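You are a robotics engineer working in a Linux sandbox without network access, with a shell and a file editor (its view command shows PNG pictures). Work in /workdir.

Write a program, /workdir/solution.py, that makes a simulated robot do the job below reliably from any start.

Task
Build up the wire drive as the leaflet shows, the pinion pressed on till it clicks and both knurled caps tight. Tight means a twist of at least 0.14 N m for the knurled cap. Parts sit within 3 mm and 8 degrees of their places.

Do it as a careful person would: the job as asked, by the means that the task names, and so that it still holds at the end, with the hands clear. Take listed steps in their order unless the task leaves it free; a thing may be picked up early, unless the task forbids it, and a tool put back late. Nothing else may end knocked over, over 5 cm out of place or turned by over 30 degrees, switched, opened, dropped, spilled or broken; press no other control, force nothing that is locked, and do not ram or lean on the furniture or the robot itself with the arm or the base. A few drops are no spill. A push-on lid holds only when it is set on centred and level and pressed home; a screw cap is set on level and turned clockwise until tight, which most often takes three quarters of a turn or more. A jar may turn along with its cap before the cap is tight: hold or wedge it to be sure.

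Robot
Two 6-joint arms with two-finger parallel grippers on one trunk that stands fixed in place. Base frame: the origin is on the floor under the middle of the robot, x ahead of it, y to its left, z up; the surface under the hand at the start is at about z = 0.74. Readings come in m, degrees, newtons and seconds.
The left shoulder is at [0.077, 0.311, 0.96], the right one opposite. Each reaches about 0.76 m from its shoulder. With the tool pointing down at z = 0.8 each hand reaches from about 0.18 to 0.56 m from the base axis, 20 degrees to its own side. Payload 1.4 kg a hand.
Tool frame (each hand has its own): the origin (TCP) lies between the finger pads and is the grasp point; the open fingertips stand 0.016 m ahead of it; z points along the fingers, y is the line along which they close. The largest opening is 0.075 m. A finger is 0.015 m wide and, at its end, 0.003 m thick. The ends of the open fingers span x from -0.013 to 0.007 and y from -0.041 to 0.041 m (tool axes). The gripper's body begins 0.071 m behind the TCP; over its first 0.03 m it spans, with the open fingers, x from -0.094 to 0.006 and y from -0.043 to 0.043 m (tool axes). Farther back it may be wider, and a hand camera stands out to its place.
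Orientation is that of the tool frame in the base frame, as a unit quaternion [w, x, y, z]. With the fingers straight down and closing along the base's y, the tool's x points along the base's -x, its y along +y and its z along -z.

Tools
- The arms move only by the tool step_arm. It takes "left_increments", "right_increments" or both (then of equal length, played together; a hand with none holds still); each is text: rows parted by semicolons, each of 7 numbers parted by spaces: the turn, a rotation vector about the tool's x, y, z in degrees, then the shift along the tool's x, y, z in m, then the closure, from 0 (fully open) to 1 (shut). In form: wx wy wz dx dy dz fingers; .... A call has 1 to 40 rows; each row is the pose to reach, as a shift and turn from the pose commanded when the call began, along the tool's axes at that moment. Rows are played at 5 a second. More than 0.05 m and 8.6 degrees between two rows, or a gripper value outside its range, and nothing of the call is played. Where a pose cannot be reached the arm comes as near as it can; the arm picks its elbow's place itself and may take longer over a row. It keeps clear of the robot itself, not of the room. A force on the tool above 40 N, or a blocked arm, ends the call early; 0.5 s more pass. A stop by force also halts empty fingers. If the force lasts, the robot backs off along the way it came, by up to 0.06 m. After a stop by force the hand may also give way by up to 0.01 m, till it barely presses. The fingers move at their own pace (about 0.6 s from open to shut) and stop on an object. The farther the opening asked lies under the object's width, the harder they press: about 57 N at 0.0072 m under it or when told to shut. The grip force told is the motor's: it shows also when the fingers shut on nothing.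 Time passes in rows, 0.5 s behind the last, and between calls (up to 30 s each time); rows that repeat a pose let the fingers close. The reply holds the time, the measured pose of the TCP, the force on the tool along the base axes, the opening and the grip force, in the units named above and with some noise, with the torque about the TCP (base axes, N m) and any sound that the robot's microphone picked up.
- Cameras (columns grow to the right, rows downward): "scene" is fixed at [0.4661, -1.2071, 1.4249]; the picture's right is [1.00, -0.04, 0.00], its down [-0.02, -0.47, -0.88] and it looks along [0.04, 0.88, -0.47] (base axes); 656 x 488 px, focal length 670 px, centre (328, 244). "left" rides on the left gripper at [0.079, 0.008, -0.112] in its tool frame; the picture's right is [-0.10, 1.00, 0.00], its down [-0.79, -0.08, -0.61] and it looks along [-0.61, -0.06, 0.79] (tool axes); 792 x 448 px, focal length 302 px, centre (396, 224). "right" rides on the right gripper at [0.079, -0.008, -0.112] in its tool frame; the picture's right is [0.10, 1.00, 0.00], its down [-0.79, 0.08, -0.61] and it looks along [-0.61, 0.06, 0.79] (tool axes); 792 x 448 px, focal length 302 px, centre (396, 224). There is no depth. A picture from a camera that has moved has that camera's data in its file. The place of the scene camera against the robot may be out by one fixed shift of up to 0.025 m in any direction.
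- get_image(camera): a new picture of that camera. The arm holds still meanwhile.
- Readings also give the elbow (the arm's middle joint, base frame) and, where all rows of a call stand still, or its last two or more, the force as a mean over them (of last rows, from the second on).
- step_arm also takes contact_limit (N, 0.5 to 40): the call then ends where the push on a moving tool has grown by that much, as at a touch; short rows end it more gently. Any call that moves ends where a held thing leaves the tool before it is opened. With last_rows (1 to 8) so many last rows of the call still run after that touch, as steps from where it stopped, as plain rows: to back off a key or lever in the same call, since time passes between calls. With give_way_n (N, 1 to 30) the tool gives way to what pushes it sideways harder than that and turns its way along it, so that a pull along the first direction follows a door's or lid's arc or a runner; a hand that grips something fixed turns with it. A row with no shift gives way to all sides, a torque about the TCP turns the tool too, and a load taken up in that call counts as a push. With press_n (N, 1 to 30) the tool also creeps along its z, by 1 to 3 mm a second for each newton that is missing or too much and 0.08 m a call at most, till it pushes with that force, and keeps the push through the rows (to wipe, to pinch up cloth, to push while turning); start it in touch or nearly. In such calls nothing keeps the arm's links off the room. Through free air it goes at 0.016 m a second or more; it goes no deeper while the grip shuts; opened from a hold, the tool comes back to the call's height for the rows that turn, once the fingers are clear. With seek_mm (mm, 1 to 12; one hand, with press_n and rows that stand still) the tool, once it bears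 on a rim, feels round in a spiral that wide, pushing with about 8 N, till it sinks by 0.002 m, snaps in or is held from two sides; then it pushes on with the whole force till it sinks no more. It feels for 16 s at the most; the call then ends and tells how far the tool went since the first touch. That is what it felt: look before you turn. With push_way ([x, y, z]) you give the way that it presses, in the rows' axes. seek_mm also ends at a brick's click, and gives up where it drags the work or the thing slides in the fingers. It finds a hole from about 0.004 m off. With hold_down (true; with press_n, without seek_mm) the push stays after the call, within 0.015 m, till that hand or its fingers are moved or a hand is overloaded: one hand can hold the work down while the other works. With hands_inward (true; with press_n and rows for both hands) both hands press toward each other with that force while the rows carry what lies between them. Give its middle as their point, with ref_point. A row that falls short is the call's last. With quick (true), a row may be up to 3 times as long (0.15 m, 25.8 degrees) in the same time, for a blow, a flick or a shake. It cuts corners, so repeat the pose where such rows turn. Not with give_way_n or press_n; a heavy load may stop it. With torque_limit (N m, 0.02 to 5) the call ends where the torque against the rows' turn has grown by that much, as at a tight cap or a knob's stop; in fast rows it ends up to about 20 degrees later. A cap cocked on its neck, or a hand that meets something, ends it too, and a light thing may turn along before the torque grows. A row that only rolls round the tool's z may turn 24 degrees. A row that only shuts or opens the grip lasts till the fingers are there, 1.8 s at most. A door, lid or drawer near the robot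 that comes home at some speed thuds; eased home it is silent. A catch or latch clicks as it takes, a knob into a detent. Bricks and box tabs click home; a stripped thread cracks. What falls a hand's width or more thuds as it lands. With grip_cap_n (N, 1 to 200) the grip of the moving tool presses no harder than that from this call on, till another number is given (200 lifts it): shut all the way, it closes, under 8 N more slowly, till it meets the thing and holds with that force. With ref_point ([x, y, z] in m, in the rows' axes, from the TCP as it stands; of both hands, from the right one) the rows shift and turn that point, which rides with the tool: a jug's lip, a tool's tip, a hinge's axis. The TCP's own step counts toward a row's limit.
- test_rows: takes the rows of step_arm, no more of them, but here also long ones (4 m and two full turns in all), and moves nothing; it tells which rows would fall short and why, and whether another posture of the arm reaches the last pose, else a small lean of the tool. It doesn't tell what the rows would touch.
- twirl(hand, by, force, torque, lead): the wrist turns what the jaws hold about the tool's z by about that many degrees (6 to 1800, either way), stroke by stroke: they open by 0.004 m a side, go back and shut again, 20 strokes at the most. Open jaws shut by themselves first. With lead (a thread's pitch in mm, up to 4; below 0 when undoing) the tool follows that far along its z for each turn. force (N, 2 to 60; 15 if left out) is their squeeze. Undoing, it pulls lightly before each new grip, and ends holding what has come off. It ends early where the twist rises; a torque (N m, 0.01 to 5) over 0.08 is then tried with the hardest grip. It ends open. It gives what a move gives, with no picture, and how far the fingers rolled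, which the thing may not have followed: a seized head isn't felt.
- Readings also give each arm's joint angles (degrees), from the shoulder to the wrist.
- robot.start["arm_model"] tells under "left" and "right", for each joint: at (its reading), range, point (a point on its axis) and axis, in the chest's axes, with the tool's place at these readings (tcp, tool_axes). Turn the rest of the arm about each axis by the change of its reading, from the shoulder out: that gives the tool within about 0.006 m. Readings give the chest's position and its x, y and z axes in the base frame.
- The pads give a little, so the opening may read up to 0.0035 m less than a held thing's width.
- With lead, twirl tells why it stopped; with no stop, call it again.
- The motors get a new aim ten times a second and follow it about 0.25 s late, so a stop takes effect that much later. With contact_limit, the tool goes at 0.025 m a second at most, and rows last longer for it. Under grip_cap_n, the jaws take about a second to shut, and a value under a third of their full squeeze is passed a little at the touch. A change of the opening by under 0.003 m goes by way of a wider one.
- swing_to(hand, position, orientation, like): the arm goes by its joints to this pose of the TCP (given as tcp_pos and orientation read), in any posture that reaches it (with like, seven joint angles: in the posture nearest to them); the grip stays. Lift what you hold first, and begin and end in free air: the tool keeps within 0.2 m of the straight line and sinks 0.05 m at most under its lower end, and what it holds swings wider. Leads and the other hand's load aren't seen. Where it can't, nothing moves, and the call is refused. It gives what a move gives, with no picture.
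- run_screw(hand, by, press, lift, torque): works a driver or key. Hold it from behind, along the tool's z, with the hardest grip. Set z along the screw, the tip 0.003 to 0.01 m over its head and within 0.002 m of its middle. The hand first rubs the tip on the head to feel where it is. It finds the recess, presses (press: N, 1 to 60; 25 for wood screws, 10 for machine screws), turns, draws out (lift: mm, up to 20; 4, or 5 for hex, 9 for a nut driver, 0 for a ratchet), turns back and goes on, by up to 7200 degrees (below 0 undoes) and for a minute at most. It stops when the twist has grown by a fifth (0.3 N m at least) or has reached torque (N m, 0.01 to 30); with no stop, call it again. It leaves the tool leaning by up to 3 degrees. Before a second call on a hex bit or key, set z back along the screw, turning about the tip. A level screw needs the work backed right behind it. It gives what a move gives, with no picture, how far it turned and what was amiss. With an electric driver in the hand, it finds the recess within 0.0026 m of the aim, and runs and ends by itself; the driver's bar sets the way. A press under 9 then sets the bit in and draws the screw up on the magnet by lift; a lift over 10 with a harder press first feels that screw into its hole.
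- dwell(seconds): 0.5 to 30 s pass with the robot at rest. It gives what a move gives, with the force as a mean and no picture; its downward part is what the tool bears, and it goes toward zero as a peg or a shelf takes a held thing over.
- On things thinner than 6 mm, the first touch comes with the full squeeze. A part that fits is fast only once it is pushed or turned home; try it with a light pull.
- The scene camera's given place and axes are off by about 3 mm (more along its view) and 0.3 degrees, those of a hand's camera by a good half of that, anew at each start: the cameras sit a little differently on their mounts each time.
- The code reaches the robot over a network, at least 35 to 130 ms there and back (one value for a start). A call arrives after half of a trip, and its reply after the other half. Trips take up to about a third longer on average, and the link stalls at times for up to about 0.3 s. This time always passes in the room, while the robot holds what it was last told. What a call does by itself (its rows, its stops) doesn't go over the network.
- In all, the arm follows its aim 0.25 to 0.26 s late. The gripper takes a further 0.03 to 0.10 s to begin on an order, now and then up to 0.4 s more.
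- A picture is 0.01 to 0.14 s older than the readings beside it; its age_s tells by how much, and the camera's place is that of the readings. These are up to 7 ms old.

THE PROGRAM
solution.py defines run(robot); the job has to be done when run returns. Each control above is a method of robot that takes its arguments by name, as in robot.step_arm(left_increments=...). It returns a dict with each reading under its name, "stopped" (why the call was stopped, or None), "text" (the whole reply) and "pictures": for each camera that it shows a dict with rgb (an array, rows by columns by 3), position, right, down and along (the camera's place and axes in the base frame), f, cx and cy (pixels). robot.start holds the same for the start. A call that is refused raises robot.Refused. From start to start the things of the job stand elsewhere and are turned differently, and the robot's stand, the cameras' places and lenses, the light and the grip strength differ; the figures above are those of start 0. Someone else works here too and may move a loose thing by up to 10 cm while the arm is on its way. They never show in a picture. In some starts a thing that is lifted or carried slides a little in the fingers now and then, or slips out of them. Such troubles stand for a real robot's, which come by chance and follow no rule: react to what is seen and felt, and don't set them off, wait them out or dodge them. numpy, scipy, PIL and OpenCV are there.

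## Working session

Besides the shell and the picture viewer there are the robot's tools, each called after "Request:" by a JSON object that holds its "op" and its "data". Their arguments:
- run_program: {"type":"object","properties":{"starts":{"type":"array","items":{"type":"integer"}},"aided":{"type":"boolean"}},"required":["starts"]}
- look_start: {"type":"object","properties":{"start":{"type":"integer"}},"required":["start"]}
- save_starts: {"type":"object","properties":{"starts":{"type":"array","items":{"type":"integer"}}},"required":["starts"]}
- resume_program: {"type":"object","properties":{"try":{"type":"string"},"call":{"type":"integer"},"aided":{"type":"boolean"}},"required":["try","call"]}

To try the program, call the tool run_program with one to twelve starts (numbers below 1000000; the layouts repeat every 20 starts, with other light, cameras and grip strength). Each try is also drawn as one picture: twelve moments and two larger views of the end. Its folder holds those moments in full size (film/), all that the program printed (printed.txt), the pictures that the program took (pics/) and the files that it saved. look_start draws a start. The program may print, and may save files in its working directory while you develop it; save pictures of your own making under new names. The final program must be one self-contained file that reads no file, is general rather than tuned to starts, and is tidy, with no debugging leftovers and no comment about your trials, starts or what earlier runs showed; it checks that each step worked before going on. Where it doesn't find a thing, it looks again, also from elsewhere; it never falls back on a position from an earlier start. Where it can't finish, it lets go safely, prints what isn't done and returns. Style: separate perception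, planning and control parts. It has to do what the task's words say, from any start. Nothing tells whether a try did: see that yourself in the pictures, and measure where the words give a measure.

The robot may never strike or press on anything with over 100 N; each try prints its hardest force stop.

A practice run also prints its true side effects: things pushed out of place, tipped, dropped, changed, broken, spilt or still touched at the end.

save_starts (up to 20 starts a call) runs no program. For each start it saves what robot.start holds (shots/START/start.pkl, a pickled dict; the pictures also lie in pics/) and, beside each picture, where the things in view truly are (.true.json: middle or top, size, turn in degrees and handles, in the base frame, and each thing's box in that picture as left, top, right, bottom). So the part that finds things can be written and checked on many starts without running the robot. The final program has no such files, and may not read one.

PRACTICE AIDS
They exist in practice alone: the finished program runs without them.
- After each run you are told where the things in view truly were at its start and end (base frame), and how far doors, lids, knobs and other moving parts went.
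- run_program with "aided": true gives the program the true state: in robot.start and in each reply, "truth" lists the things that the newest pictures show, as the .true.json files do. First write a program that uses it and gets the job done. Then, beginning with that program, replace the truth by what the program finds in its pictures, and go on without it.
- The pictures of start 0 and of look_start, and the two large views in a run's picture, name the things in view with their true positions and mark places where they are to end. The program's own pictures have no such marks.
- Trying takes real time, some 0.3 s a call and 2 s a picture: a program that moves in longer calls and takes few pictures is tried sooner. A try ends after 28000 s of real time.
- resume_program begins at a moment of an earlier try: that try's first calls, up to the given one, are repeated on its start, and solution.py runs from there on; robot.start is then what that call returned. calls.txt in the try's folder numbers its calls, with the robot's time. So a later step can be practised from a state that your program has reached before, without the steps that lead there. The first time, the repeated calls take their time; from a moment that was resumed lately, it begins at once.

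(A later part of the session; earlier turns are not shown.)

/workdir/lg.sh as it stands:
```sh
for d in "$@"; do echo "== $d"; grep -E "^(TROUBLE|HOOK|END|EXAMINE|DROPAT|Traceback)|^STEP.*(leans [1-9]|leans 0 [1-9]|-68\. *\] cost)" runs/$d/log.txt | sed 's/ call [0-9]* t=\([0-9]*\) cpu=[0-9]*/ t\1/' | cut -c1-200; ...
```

```bash
cd /workdir && ./lg.sh 038_start47 | cut -c1-170 | sed -n 8,70p; tail -30 runs/038_start47/log.txt | cut -c1-200; cat devlog.py
```

```text
EXAMINE pinion [  69.3 -198.7  -54.5] 3 [-3, 9, 9, 4] [  77.1 -198.9  -59.7] lean 141.9 TRUE [-166.1  274.9    1.7] tilt 0 t218
EXAMINE pinion [-89.4  75.5 -57.5] 3 [70, 10, 71, 71, 6] [-89.1  76.4 -58.2] lean 0.2 TRUE [ 0.1 -0.4  0.2] tilt 0 t258
DROPAT drive gear row 6 of 15 [ 13.4 146.5  54.7] t329
TROUBLE forced slip t333
EXAMINE drive gear [  0.9 175.6 -43.6] 3 [149, 20, 149, 60, 148, 60] [  6.2 174.8 -50.1] lean 23.0 TRUE [-0.2  0.2  0.1] tilt 23 t364
STEP drive gear left hold 0 0 25 leans 23 0 yaws -82 -40 from [ 10.  176.8 -59.6] to [ 0. 32.  0.] cost 7 t364
DROPAT brass wire guide row 5 of 14 [   3.9 -119.2   89.1] t633
TROUBLE forced slip t636
EXAMINE brass wire guide [  -4.2 -144.8  -50.3] 3 [91, 91, 91, 47, 15, 41] [  -3.  -142.3  -52. ] lean 1.0 TRUE [-0.  -0.7 -0. ] tilt 0 t668
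DROPAT knurled cap row 15 of 18 [ -4.8 -31.2  73.2] t985
TROUBLE forced slip t990
EXAMINE knurled cap [-48.8  16.6  20.6] 3 [7, 12, 17, 11, -5, -6] [-41.9   4.3  31.8] lean 64.9 TRUE [41.9 27.7 -0.8] tilt 0 t1020
EXAMINE knurled cap [-35.2  36.2  14. ] 3 [17, 1, -43, -39, 7, 13] [-40.9   6.7  23.4] lean 118.7 TRUE [40.9 25.3  7.6] tilt 0 t1063
EXAMINE knurled cap [ 46.5 -94.   14.4] 3 [-23, -18, -4, 8] [  -5.5 -124.1   26.6] lean 102.8 TRUE [  5.5 156.1   4.4] tilt 0 t1127
EXAMINE knurled cap [-39.2 -25.8  16.5] 3 [-4, -36, 5, 2, -3, 11] [-31.2 -32.   14.3] lean 84.2 TRUE [31.2 64.  16.7] tilt 0 t1181
EXAMINE knurled cap [-35.1 -97.3  15.7] 3 [-40, -1, -10, -15] [-30.8 -25.   10.4] lean 115.4 TRUE [30.8 57.  20.6] tilt 0 t1231
EXAMINE knurled cap [-38.3 -41.7  22. ] 3 [-8, -12, 22, 28, 8, 2] [-31.1 -12.   24.2] lean 86.4 TRUE [31.1 44.   6.8] tilt 0 t1304
EXAMINE knurled cap [-39.7 -95.8  17. ] 3 [6, 8, 5, 19] [-22.6 -36.3  30.1] lean 88.5 TRUE [22.6 68.3  0.9] tilt 0 t1365
EXAMINE knurled cap [-34.1 105.5  16.1] 3 [-5, -5, 1, -9, -16, 0] [-22.8  37.8  16.9] lean 50.3 TRUE [22.8 -5.8 14.1] tilt 0 t1449
EXAMINE knurled cap [-28.5  78.6  12.3] 3 [1, 18, 10, -8, -12, -28] [-39.9  41.9  19.9] lean 58.7 TRUE [39.9 -9.9 11.1] tilt 0 t1500
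EXAMINE knurled cap [ 39.  138.2  18.8] 3 [5, -43, 7, 3] [50.7 94.6  8.4] lean 40.0 TRUE [-50.7 -62.6  22.6] tilt 0 t1570
EXAMINE knurled cap [ -3.2 136.   10.6] 3 [-19, -3, -43, -31] [ 62.5 100.9  19.5] lean 138.1 TRUE [-62.5 -68.9  11.5] tilt 0 t1612
TROUBLE the part was not found t1612
EXAMINE knurled cap [-33.5 -59.5  13.9] 3 [-28, -5, 10, 4, 2, 6] [-42.9 -64.5  31.3] lean 93.3 TRUE [42.9 96.5 -0.3] tilt 0 t1653
EXAMINE knurled cap [-28.8 -35.2  12.3] 3 [-24, -23, -5, -4, -15, -14] [-40.  -62.3  27. ] lean 90.8 TRUE [40.  94.3  4. ] tilt 0 t1705
EXAMINE knurled cap [-52.9  85.7  16.3] 3 [-1, -6, -3, -11, 10, 5] [-18.7  29.4   9.8] lean 51.0 TRUE [18.7  2.6 21.2] tilt 0 t1753
EXAMINE knurled cap [55.3 94.8 26. ] 3 [13, 20, -47, -18, 10] [74.7 98.4 12. ] lean 46.4 TRUE [-74.7 -66.4  19. ] tilt 0 t1798
EXAMINE knurled cap [-43.   36.1  15.3] 3 [22, 4, -5, -45, -20, -9] [-39.2   4.7  24. ] lean 117.1 TRUE [39.2 27.3  7. ] tilt 0 t1848
EXAMINE knurled cap [-36.5  43.4  17.2] 3 [9, 18, -9, -35, 2, 12] [-40.7   6.9  23.8] lean 61.9 TRUE [40.7 25.1  7.2] tilt 0 t1911
EXAMINE knurled cap [-39.3  42.3  16.6] 3 [15, -2, -7, -37, -15, -1] [-40.5   8.9  23. ] lean 60.2 TRUE [40.5 23.1  8. ] tilt 0 t1975
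EXAMINE knurled cap [-11.7 132.5  15.6] 3 [-38, -11, -37, -24, -56, -45] [ 67.3 102.5  11.2] lean 130.4 TRUE [-67.3 -70.5  19.8] tilt 0 t2023
EXAMINE knurled cap [ 48.3 -95.7  14.9] 3 [-23, -42] [ 41.8 -99.7  13.3] lean 91.3 TRUE [ 56.2  67.7 -73.3] tilt 180 t2080
EXAMINE knurled cap [-34.  -97.2  14.7] 3 [8, -19, 5, 9] [-20.6 -36.   29.6] lean 83.3 TRUE [20.6 68.   1.4] tilt 0 t2131
EXAMINE knurled cap [-38.4 -19.1  21.9] 3 [4, -7, -2, -2, -3, 6] [-31.4 -32.6  16.3] lean 95.8 TRUE [31.4 64.6 14.7] tilt 0 t2188
EXAMINE knurled cap [-39.8  -9.9  17.2] 3 [-5, 3, 20, 19, 17, 6] [-31.   -7.3  25.1] lean 88.2 TRUE [31.  39.3  5.9] tilt 0 t2233
EXAMINE knurled cap [  35.  -137.8   11.1] 3 [-8, -3, -8, -44, -34] [   2.5 -126.2    6.2] lean 97.9 TRUE [ 95.5  94.2 -66.2] tilt 180 t2284
TROUBLE the part was not found t2306
DROPAT tensioner row 11 of 20 [ 26.4 -61.8  86.7] t2400
TROUBLE forced slip t2404
EXAMINE tensioner [ 106.5 -171.3  -45.4] 3 [121, 96, 116, 78, 121, 71] [ 113.5 -180.6  -56.4] lean 73.1 TRUE [ 1.5 -0.4 -0.6] tilt 75 t2440
STEP tensioner right hold 3 0 -175 leans 73 65 yaws 122 180 from [ 127.9 -223.6  -60.3] to [ -80.  -340.   -60.8] cost 249 t2440
EXAMINE tensioner [-118.2 -325.7  -55.2] 3 [174, 173, 172, 173, 173, 114] [-118.1 -325.5  -53.7] lean 88.7 TRUE [ 0.1  0.5 -4.3] tilt 90 t2519
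STEP tensioner right hold 3 180 0 leans 89 0 yaws 174 -60 from [ -73.5 -316.9  -56.7] to [-140. -100.  -68.] cost 32 t2519
EXAMINE tensioner [-115.7 -134.3  -54.8] 3 [120, 62, 126, 118, 126, 62] [-115.8 -134.6  -57.2] lean 0.9 TRUE [ 0.8 -0.4  0.2] tilt 180 t2600
TROUBLE the part slipped out of the fingers t2644
EXAMINE tensioner [-136.2  -52.4  -53.9] 3 [215, 206, 215, 140, 214, 213] [-135.9  -53.7  -56.5] lean 75.0 TRUE [ 0.9 -0.3 -0.5] tilt 105 t2669
STEP tensioner right hold 2 0 0 leans 75 0 yaws -19 40 from [-174.5  -29.8  -60. ] to [-140.  -40.  -68.] cost 23 t2669
EXAMINE tensioner [-106.3  -12.9  -57.2] 3 [160, 150, 160, 69, 160, 158] [-106.6  -13.5  -56.2] lean 0.8 TRUE [ 0.6  0.5 -0.8] tilt 180 t2748
END t2850
  housing 0.00 0 [0.0 0.0 0.0|0.0 0.0 0.0]
  pic 282 call 808 t=2825 cpu=1553
  held 56 0.66 [-0.1 0.1 -0.2|-0.0 0.0 -0.1] 0.68  TRUE [ 1.3  0.6 -0. ] yaw -121 tilt 0
    r rows 4 {'contact_limit': 25} miss [-0.5 -0.4 -2.4] F [ 0.3 -0.2 -1.1] T [ 5. -5.  0.] gap 14.7 
    r rows 22  miss [-2.4 -0.3 -2. ] F [-0.1 -0.6  0. ] T [-1.  5. -1.] gap 14.7 
  housing 0.80 875 [-0.5 0.5 0.1|0.1 -0.0 0.2]
  pic 283 call 811 t=2832 cpu=1554
  held 56 0.76 [-0.0 0.0 -0.1|-0.0 -0.0 -0.2] 0.78  0.79  TRUE [-0.1 -0.3 -0.4] yaw 0 tilt 1
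    r rows 4  miss [-2.4 -1.4 -1. ] F [ 1.7  1.1 -0.6] T [-2.  3. -3.] gap 14.7 
  housing 0.80 846 [-0.2 0.2 0.1|0.1 -0.0 0.1]
  pic 284 call 813 t=2834 cpu=1555
  held 56 0.73 [-0.0 0.1 -0.1|-0.0 -0.1 -0.1] 0.74  0.74  TRUE [ 0.4  0.1 -0.6] yaw 0 tilt 1
  aligned [-2.9 -1.1 24.6|-0.4 0.3 -0.5]
    r rows 1  miss [-1.8 -0.7 -0.1] F [-2.3 -1.9 -0.6] T [ 3.  4. -4.] gap 14.7 
  aligned [0.3 0.2 25.5|-0.3 -0.2 -0.5]
    r rows 6 {'contact_limit': 14} miss [-1.5 -1.5  1.7] F [-0.5 -0.4  0.4] T [-3.  2. -3.] gap 14.7 
  housing 0.81 851 [-0.0 -0.6 -0.7|0.0 0.1 0.0]
  pic 285 call 816 t=2838 cpu=1556
  held 55 0.79 [0.0 0.1 0.1|-0.1 -0.2 0.4] 0.80  0.79  TRUE [-0.2  0.  -0.5] yaw 0 tilt 1
  entered [-0.3 -0.0 18.5|-0.4 -0.2 -0.1]
    r rows 7 {'contact_limit': 15} miss [ 0.1 -1.   3.1] F [0.9 1.1 0.3] T [-1.  6. -1.] gap 14.7 
  down [0.1 -1.1 1.1|-0.3 -0.0 -0.2]
    r rows 1  miss [0.1 0.2 0.3] F [-1.3 -0.2 -1.1] T [ 0.  2. -2.] gap 14.7 
    r rows 1  miss [-0.2 -0.2  0.2] F [2.3 1.1 0.2] T [ 3. -3.  3.] gap 31.8 
    r rows 6  miss [-1.1  0.6 -2.5] F [-1.8 -0.1 -0.2] T [-3. -1. -2.] gap 31.8 
  housing 0.75 810 [0.3 -0.5 0.7|0.1 -0.0 0.0]
  pic 286 call 821 t=2845 cpu=1557
  inspect 0.85 0.90 119 [0.8 0.4 1.4|-0.1 0.6 -0.6] [-0.4 0.0 2.3|-0.7 2.8 0.3] TRUE [ 0.5  0.  -0. ] yaw 0 tilt 2
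    r rows 18  miss [ 1.8  1.1 -0.3] F [ 0.6 -1.1  1.1] T [ 0.  3. -4.] gap 31.8 
END call 822 t=2850 cpu=1558
import pickle,os,time,copy
_n=[0];_t0=time.process_time();_now=[0];_calls=[0]
np.set_printoptions(precision=1,suppress=True,linewidth=200)
def log(*a):
    with open('log.txt','a') as f: print(*a,file=f)
def clock(): return 'call %d t=%.0f cpu=%.0f'%(_calls[0],_now[0],time.process_time()-_t0)
def mm(v): return np.round(np.asarray(v)*1e3,1)
def mmd(a,b):
    if a is None:return ''
    s=np.r_[b[:3,3]-a[:3,3],turn_vector(b@inverse(a))];return '[%.1f %.1f %.1f|%.1f %.1f %.1f]'%(*s[:3]*1e3,*np.degrees(s[3:]))
def extra(h):
    t=' ## '.join(l for l in h.text.split('\n') if "joints allow" not in l and not l.startswith(('time_s','left_','right_','chest','truth','stops so far')))
    return t.replace('the force on the tool changed by as much as was asked','LIMIT').replace('; the commanded pose now lies on the row\'s line, as far along as the tool got','')[:300]
_rig=[None];_ri=Rig.__init__
def _init(s,r): _rig[0]=s;_ri(s,r)
Rig.__init__=_init
def keep(hand,picture,scene):
    _n[0]+=1;log('  pic',_n[0],clock())
    st=dict(calibration=hand.calibration,loose=[(p.kind.name,p.frame,p.score) for p in scene.loose],fitted=[(p.kind.name,p.frame) for p in scene.fitted],holders={k.name:f for k,f in scene.holders.items()})
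    pic={**picture,'rgb':cv2.imencode('.png',np.asarray(picture['rgb']))[1]}
    pickle.dump(dict(picture=pic,side=hand.side,tool=hand.tool,mount=hand.mount,gap=hand.gap,angles=hand.angles,held=hand.held,load=hand.load and hand.load.kind.name,truth=_truth[0],call=_calls[0],
      hands={s:{k:getattr(h,k) for k in ('command','is_anchored','mount','stated_mount','opening','fingers_found')} for s,h in _rig[0].hands.items()},correction=hand.correction,opening=hand.opening,hold=hand.load and (hand.load.kind.holds+hand.load.kind.spare_holds).index(hand.hold),cal={k:v for k,v in hand.calibration.__dict__.items() if k!='chains'},
      **{k:v for k,v in st.items() if k!='calibration'}),open('k%03d.pkl'%_n[0],'wb'))
class Spy:
    def __init__(s,r):
        s.r=r;s.start=r.start;s.Refused=r.Refused;_truth[0]=r.start.get('truth');pickle.dump(dict(r.start),open('start.pkl','wb'))
    def __getattr__(s,n):
        def call(**k):
            out=getattr(s.r,n)(**k);_calls[0]+=1;_now[0]=out.get('time_s',_now[0])
            if out.get('truth') is not None and n=='get_image': _truth[0]=out['truth']
            return out
        return call
_truth=[None];_run=run
def run(robot):
    try: return _run(Spy(robot))
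    except BaseException:
        import traceback;log(traceback.format_exc());print(traceback.format_exc()[-400:])
    finally: log('END',clock())
def truly(kind,frame):
    """true offset of the nearest part of this kind from the frame"""
    best=''
    key={'drive gear':'gear','inlet pressure arm':'inlet','outlet pressure arm':'outlet'}.get(kind.name,kind.name);d0=1
    half={PINION:10.3,GEAR:11,ROLL:6,CAP:8.3,BLUE_GUIDE:8.7,BRASS_GUIDE:8.7,INLET_ARM:16.3,OUTLET_ARM:16.3,TENSIONER:11}[kind]*MM
    for t in _truth[0] or ():
        if key in t['name']:
            yaw=0 if kind.is_round else wrap(t['yaw']+90)
            off={INLET_ARM:(0.0122,-0.0292,0),OUTLET_ARM:(0.0122,0.0292,0),TENSIONER:(-0.0445,0,0)}.get(kind,(0,0,0))
            p=np.array(t['centre'])+turn_z(yaw)@off-(0.52,-0.05,0.808+half)-frame[:3,3]
            if np.linalg.norm(p[:2])<d0: d0=np.linalg.norm(p[:2]);best='TRUE %s yaw %.0f tilt %s'%(mm(p),wrap(t['yaw']+90),t.get('tilt'))
    return best

def truly_any(kind,frame):
    key={'drive gear':'gear'}.get(kind.name,kind.name)
    ts=[(np.array(t['centre'])-(0.52,-0.05,0.808)-apply(frame,kind.shape.middle),t.get('tilt')) for t in _truth[0] or () if key in t['name']]
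    return 'TRUE %s tilt %s'%min(((mm(a),b) for a,b in ts),key=lambda t:np.linalg.norm(t[0])) if ts else ''
```

```bash
cd /workdir && cat src/e_stray.py src/e_find.py
```

```text
# ----------------------------------------------------------------------------
# Perception: finding a stray part, which may lie anywhere and in any pose
# ----------------------------------------------------------------------------

PLATE_AREA = np.array([(-0.045, -0.115), (0.08, 0.115)])


def axes_along(way):
    """A rotation whose z axis points this way."""
    first = Shape.spokes(way, 1)[0]
    return np.transpose([first, np.cross(way, first), way])


def fill(canvas, pixels, value=1.0):
    cv2.fillConvexPoly(canvas, cv2.convexHull(np.int32(np.clip(pixels, -4000, 4000) * 16)), value, shift=4)


class Templates:
    """A kind's silhouette and edges as seen from all round, as spectra to correlate with a picture.
    An edge is a complex number with twice its angle."""

    SIDE, RADIUS = 96, 21

    def __init__(self, kind):
        self.shape, self.cell = kind.shape, kind.shape.size / self.RADIUS
        if kind.is_round:
            polar, azimuth = np.linspace(0, np.pi, 17), 0.0
        else:
            polar, azimuth = np.arccos(np.linspace(-1, 1, 260)), np.arange(260) * np.pi * (3 - np.sqrt(5))
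        ways = np.c_[np.sin(polar) * np.cos(azimuth), np.sin(polar) * np.sin(azimuth), np.cos(polar)]
        self.axes = np.array([axes_along(way) for way in ways])
        self.spectra = fft.rfft2(fft.ifftshift(np.float32([self.drawn(axes) for axes in self.axes]), (2, 3))).conj()

    def drawn(self, axes):
        def flat(points):
            return (points - self.shape.middle) @ axes[:, :2] / self.cell + self.SIDE / 2

        body, edges = np.zeros((self.SIDE, self.SIDE)), np.zeros((self.SIDE, self.SIDE), complex)
        for *_, corners in self.shape.solids:
            fill(body, flat(corners))
        rim = cv2.dilate(body, np.ones((7, 7))) - body
        points, tangents, _ = self.shape.edges(self.shape.middle - 0.3 * axes[:, 2])
        along = tangents @ axes[:, :2] @ (1, 1j)
        for share in np.linspace(-0.4, 0.4, 5):
            columns, rows = np.round(flat(points + share * Shape.SPACING * MM * tangents)).astype(int).T
            np.add.at(edges, (rows, columns), 0.3 * along * np.exp(1j * np.angle(along)) / np.abs(along).sum())
        layers = body / body.sum() - rim / rim.sum(), edges.real, edges.imag
        return [cv2.GaussianBlur(layer, (0, 0), 0.7) for layer in layers]

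    def matches(self, view, evidence, anchor):
        """Yields the poses around a point that suit the picture best, each after its score; none that
        stand on end. The picture is redrawn as if the level of that point were seen from afar."""
        ray = unit(anchor - view.camera[:3, 3])
        cells = np.moveaxis(np.mgrid[:2 * self.SIDE, :2 * self.SIDE][::-1], 0, -1) / 2 - 0.25 - self.SIDE / 2
        inner = slice(self.RADIUS + 3, self.SIDE - self.RADIUS - 2)
        for spin in range(0, 360, 10):
            axes = axes_along(ray) @ turn_z(spin)
            steps = self.cell * (axes[:, :2].T - np.outer(axes[2, :2], ray) / ray[2])
            pixels = np.float32(view.project(anchor + cells @ steps))
            colours = view.colours(pixels)
            likeness, novelty = cv2.split(cv2.remap(evidence, pixels, None, cv2.INTER_LINEAR))
            right, down = (cv2.Sobel(colours, cv2.CV_32F, *order, scale=0.125) for order in ((1, 0), (0, 1)))
            edges = -np.einsum("yxc,yxc->yx", *[right + 1j * down] * 2)
            edges /= np.abs(edges) + (2 * FAINT_EDGE) ** 2
            layers = [cv2.resize(layer * novelty, None, fx=0.5, fy=0.5, interpolation=cv2.INTER_AREA)
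                      for layer in (likeness, edges.real, edges.imag)]
            low = np.flatnonzero(np.max(self.axes @ axes[2] @ (self.shape.middle - self.shape.corners).T, 1) < 30 * MM)
            scores = fft.irfft2(np.einsum("tlyx,lyx->tyx", self.spectra[low], fft.rfft2(layers)))[:, inner, inner]
            for best in np.argsort(-scores.max((1, 2)))[:5]:
                row, column = np.unravel_index(scores[best].argmax(), scores[best].shape)
                middle = anchor + (np.array([column, row]) + inner.start - self.SIDE / 2) @ steps
                yield scores[best].max(), pose(middle, axes @ self.axes[low[best]].T) @ pose(-self.shape.middle)


class StrayFinder:
    """Looks for a part of one kind in a view whose screens are all known things. Its evidence tells
    for each pixel how well the colour suits the part, and how likely something unknown shows there.
    A true part has `ground` around it, unlike one drawn on the leaflet."""

    def __init__(self, view, kind):
        self.view, self.kind, self.shape = view, kind, kind.shape
        shares, slab = Palette(view).shares, HOUSING.solids[0]
        novelty, plate = np.ones(view.rgb.shape[:2], np.float32), np.zeros(view.rgb.shape[:2], np.float32)
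        solids = [(apply(frame, solid[3]), solid is slab) for shape, frame, _ in view.screens for solid in shape.solids]
        for corners, is_slab in sorted(solids, key=lambda solid: solid[0][:, 2].max()):
            fill(novelty, view.project(corners), 1.0 if is_slab else 0.25)
        fill(plate, view.project(slab[3]))
        self.stuff = shares[next(iter(kind.spots))]
        likeness = np.maximum(self.stuff, 0.55 * (1 - shares["bench"] - shares["black"] * plate))
        self.evidence, self.ground = np.dstack([likeness, novelty]), np.maximum(shares["bench"], plate)

    def anchors(self, suspect):
        """Suspect points over the bench and the plate where the kind's colour shows, the clearest first."""
        points = np.vstack([grid(WORK_AREA, 3 * MM, BENCH + 11 * MM), grid(PLATE_AREA, 3 * MM, 11 * MM)])
        points = points[suspect(points) & (np.linalg.norm(points - self.view.camera[:3, 3], axis=1) < 0.45)]
        novel = np.float32(self.stuff * (self.evidence[..., 1] > 0.5))
        strength = self.view.sample(cv2.GaussianBlur(novel, (0, 0), 3) - 0.7 * cv2.blur(novel, (91, 91)), points)
        strength *= self.view.sample(cv2.blur(self.ground, (91, 91)), points) > 0.15
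        points = points[np.argsort(-strength)[:np.sum(strength > 0.2)]]
        points = points[self.view.shows(points)]
        while len(points):
            yield points[0]
            points = points[np.linalg.norm(points - points[0], axis=1) > self.shape.size]

    def grounded(self, frame, ground):
        """The pose slid along the line of sight till the part rests at this height."""
        ray = apply(frame, self.shape.middle) - self.view.camera[:3, 3]
        return shifted(frame, ray * (ground - apply(frame, self.shape.corners)[:, 2].min()) / ray[2])

    def merit(self, fit):
        """How much of the picture a fit explains, by its edges and its colours; below 0 if it is poor."""
        body = np.zeros(self.stuff.shape, np.float32)
        for *_, corners in self.shape.solids:
            fill(body, self.view.project(apply(fit.frame, corners)))
        rim = cv2.dilate(body, np.ones((25, 25))) - body
        likeness, setting = (np.average(layer, weights=area * self.evidence[..., 1] + 1e-6)
                             for layer, area in ((self.evidence[..., 0], body), (self.ground, rim)))
        return fit.count * (fit.score * min(1.0, likeness / 0.4, setting / 0.25) - 0.45)

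    def refined(self, frame, shift=4, angle=8):
        return search_shape(self.view, self.shape, [frame], carried(spread(shift, angle), pose(-self.shape.middle)), 2)

    def distinct(self, frames, count):
        parts = []
        for frame in frames:
            part = Part(self.kind, self.kind.right_way_up(frame))
            if len(parts) < count and not any(part.is_like(other) for other in parts):
                parts.append(part)
        return parts

    def find(self, suspect):
        """The few likeliest parts near suspect points, the best first."""
        templates, trials = templates_of(self.kind), []
        for anchor in itertools.islice(self.anchors(suspect), 16 if self.kind.is_round else 5):
            trials += [(score, self.grounded(frame, BENCH if anchor[2] < 0 else 0.0))
                       for score, frame in templates.matches(self.view, self.evidence, anchor)]
        trials.sort(key=lambda trial: -trial[0])
        fits = [self.refined(part.frame) for part in self.distinct([frame for _, frame in trials], 20)]
        if fits and self.kind is TENSIONER:
            best = max(fits, key=self.merit).frame
            fits += [self.refined(self.kind.rolled(best, angle), 2, 4) for angle in range(12, 180, 12)]
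        merits = [self.merit(fit) for fit in fits]
        return self.distinct([fits[i].frame for i in np.argsort(merits)[::-1] if merits[i] > 8], 3)


templates_of = functools.lru_cache(None)(Templates)


def joint_fit(finders, frame):
    """The pose near this one that several views agree on, and its merit. One view tells distance poorly."""
    middle = finders[0].shape.middle
    for doubt in ((4, 8), (1.5, 3)):
        fits = [finder.refined(frame, *doubt) for finder in finders]
        merits = [finder.merit(fit) for finder, fit in zip(finders, fits)]
        information, pull = np.linalg.inv(spread(20, 20)), np.zeros(6)
        for finder, fit, merit in zip(finders, fits, merits):
            ray = np.r_[middle - apply(inverse(fit.frame), finder.view.camera[:3, 3]), 0, 0, 0]
            weight = np.linalg.inv(fit.covariance + carried(spread(0.7, 1.5), pose(-middle)) + 0.001 * np.outer(ray, ray))
            information += (merit > 0) * weight
            pull += (merit > 0) * weight @ step_between(frame, fit.frame)
        frame = nudged(frame, np.linalg.solve(information, pull))
    return frame, sum(merits)


# ----------------------------------------------------------------------------
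# Perception: finding the housing, and finding parts on the bench by their colours
# ----------------------------------------------------------------------------

SEARCH_MIDDLE = (0.52, -0.04, 0.74 + PLATE_HEIGHT)
WORK_AREA = np.array([(-0.30, -0.56), (0.32, 0.60)])

# Each stuff's brightness, red over green and green over blue, as logarithms
# against those of the bench, and how much they vary.
STUFFS = {
    "bench": ((-0.1, 0.0, 0.0), (0.35, 0.045, 0.045)),
    "steel": ((0.28, 0.15, 0.14), (0.28, 0.05, 0.045)),
    "cream": ((0.44, 0.20, 0.25), (0.22, 0.05, 0.05)),
    "black": ((-0.65, 0.17, 0.16), (0.28, 0.07, 0.07)),
    "orange": ((0.14, 0.60, 0.48), (0.28, 0.17, 0.2)),
    "red": ((0.0, 1.0, 0.19), (0.4, 0.3, 0.09)),
    "brass": ((-0.05, 0.38, 0.85), (0.4, 0.1, 0.17)),
    "wood": ((0.0, 0.41, 0.44), (0.28, 0.055, 0.07)),
    "blue": ((0.0, -0.27, -0.38), (0.35, 0.12, 0.11)),
}
GROUNDS = ("bench", "wood")


def grid(area, step, height):
    xs, ys = (np.arange(low, high, step) for low, high in np.transpose(area))
    return np.c_[np.stack(np.meshgrid(xs, ys), axis=-1).reshape(-1, 2), np.full(len(xs) * len(ys), height)]


def find_housing(view):
    priors = [level_pose((x, y, 0)) for x in (-0.08, 0, 0.08) for y in (-0.08, 0, 0.08)]
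    return search_shape(view, HOUSING, priors, spread((25, 25, 10), (3, 3, 7)), 8)


class Palette:
    """How likely each pixel of a view shows each stuff."""

    def __init__(self, view):
        self.view = view
        logs = np.log(view.image + 8) @ np.float32([[1 / 3, 1, 0], [1 / 3, -1, 1], [1 / 3, 0, -1]])
        ground = grid(WORK_AREA, 0.01, BENCH)
        columns, rows = view.project(ground[view.shows(ground)]).astype(int).T
        samples = logs[rows, columns] if len(rows) > 30 else logs.reshape(-1, 3)
        blueness = -samples[:, 1] - samples[:, 2]
        logs -= np.median(samples[blueness > np.percentile(blueness, 80) - 0.12], axis=0)
        benchlike = np.exp(-0.5 * np.sum((logs / np.float32((0.45, 0.04, 0.04))) ** 2, axis=2))
        light, cover = (cv2.blur(cv2.blur(layer, (45, 45)), (45, 45)) for layer in (logs[..., 0] * benchlike, benchlike))
        logs[..., 0] -= light / (cover + 0.05)
        likes = {stuff: np.exp(-0.5 * np.sum(((logs - np.float32(mean)) / np.float32(deviation)) ** 2, axis=2))
                 for stuff, (mean, deviation) in STUFFS.items()}
        total = sum(likes.values()) + 0.004
        self.shares = {stuff: like / total for stuff, like in likes.items()}
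        self.shares["shiny"] = np.maximum(self.shares["steel"], 0.6 * (1 - self.shares["bench"] - self.shares["red"]))

    def share(self, stuff, points):
        return self.view.sample(self.shares[stuff], points)

    def likeness(self, kind, origins, rotation):
        """How well the colours bear out a part of this kind at each origin, from 0 to 1."""
        score = np.ones(len(origins))
        for stuff, spots in kind.spots.items():
            hopeful = score > 0.3
            points = origins[hopeful, None] + spots @ rotation.T
            share = self.share(stuff, points)
            if stuff in GROUNDS:
                share = 0.17 + 0.83 * np.maximum(share, self.share(stuff, points + UP * kind.height))
            score[hopeful] *= 0.1 + 0.9 * share.mean(1)
        return score

    def guesses(self, kind, area, count):
        """The likeliest places within an area, each as a list of upright poses that differ in yaw."""
        stuff, spots = next(iter(kind.spots.items()))
        anchors = grid(area, 2.5 * MM, BENCH + kind.rest + spots[0, 2])
        anchors = anchors[self.share(stuff, anchors) > 0.4]
        anchors = anchors[self.view.shows(anchors) & (np.linalg.norm(anchors - self.view.camera[:3, 3], axis=1) < 0.52)]
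        trials = []
        for yaw in kind.yaws:
            origins = anchors - turn_z(yaw) @ spots[0]
            middles = origins + turn_z(yaw) @ kind.shape.middle
            trials.append(np.c_[self.likeness(kind, origins, turn_z(yaw)), np.full(len(origins), yaw), origins, middles])
        trials, places = np.vstack(trials), []
        trials = trials[trials[:, 0] > 0.3]
        trials = trials[np.argsort(-trials[:, 0])]
        while len(places) < count and len(trials):
            near = np.linalg.norm(trials[:, 5:] - trials[0, 5:], axis=1) < 20 * MM
            rivals, trials, poses = trials[near], trials[~near], []
            while len(poses) < 5 and len(rivals):
                poses.append(level_pose(rivals[0, 2:5], rivals[0, 1]))
                rivals = rivals[(np.abs(wrap(rivals[:, 1] - rivals[0, 1])) > 10) & (rivals[:, 0] > 0.8 * rivals[0, 0])]
            places.append(poses)
        return places


class Part:
    """A part, with how well the best picture bore it out and from how far that was taken."""

    def __init__(self, kind, frame, score=1.0, distance=0.0):
        self.kind, self.frame, self.score, self.distance = kind, frame, score, distance

    @property
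    def middle(self):
        return apply(self.frame, self.kind.shape.middle)

    @property
    def is_stray(self):
        return not self.kind.is_laid_out(self.frame)

    @property
    def rise(self):
        """How far to lift it before it is carried off."""
        return HOVER + self.kind.entry * (self.middle[2] > BENCH + 22 * MM)

    def is_like(self, other):
        angle = distance_between(self.kind.spun_like(self.frame, other.frame), other.frame)[1]
        return self.kind is other.kind and np.linalg.norm(self.middle - other.middle) < 12 * MM and angle < 20

    def meets(self, other):
        return self.kind.shape.meets(self.frame, other.kind.shape, other.frame)


def sight_part(palette, kind, guesses):
    """The part that a picture may show near one of these poses; its score joins its colours' and its edges'."""
    view, guess = palette.view, guesses[0]
    if kind.rest:
        view = view.behind(HOLDER, guess)
    fit = search_shape(view, kind.shape, guesses, resting_doubt(guess, 3), 2)
    score = fit.score * palette.likeness(kind, fit.frame[None, :3, 3], fit.frame[:3, :3])[0]
    return Part(kind, slid_to(guess, fit.frame), score, distance_between(view.camera, guess)[0])
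```

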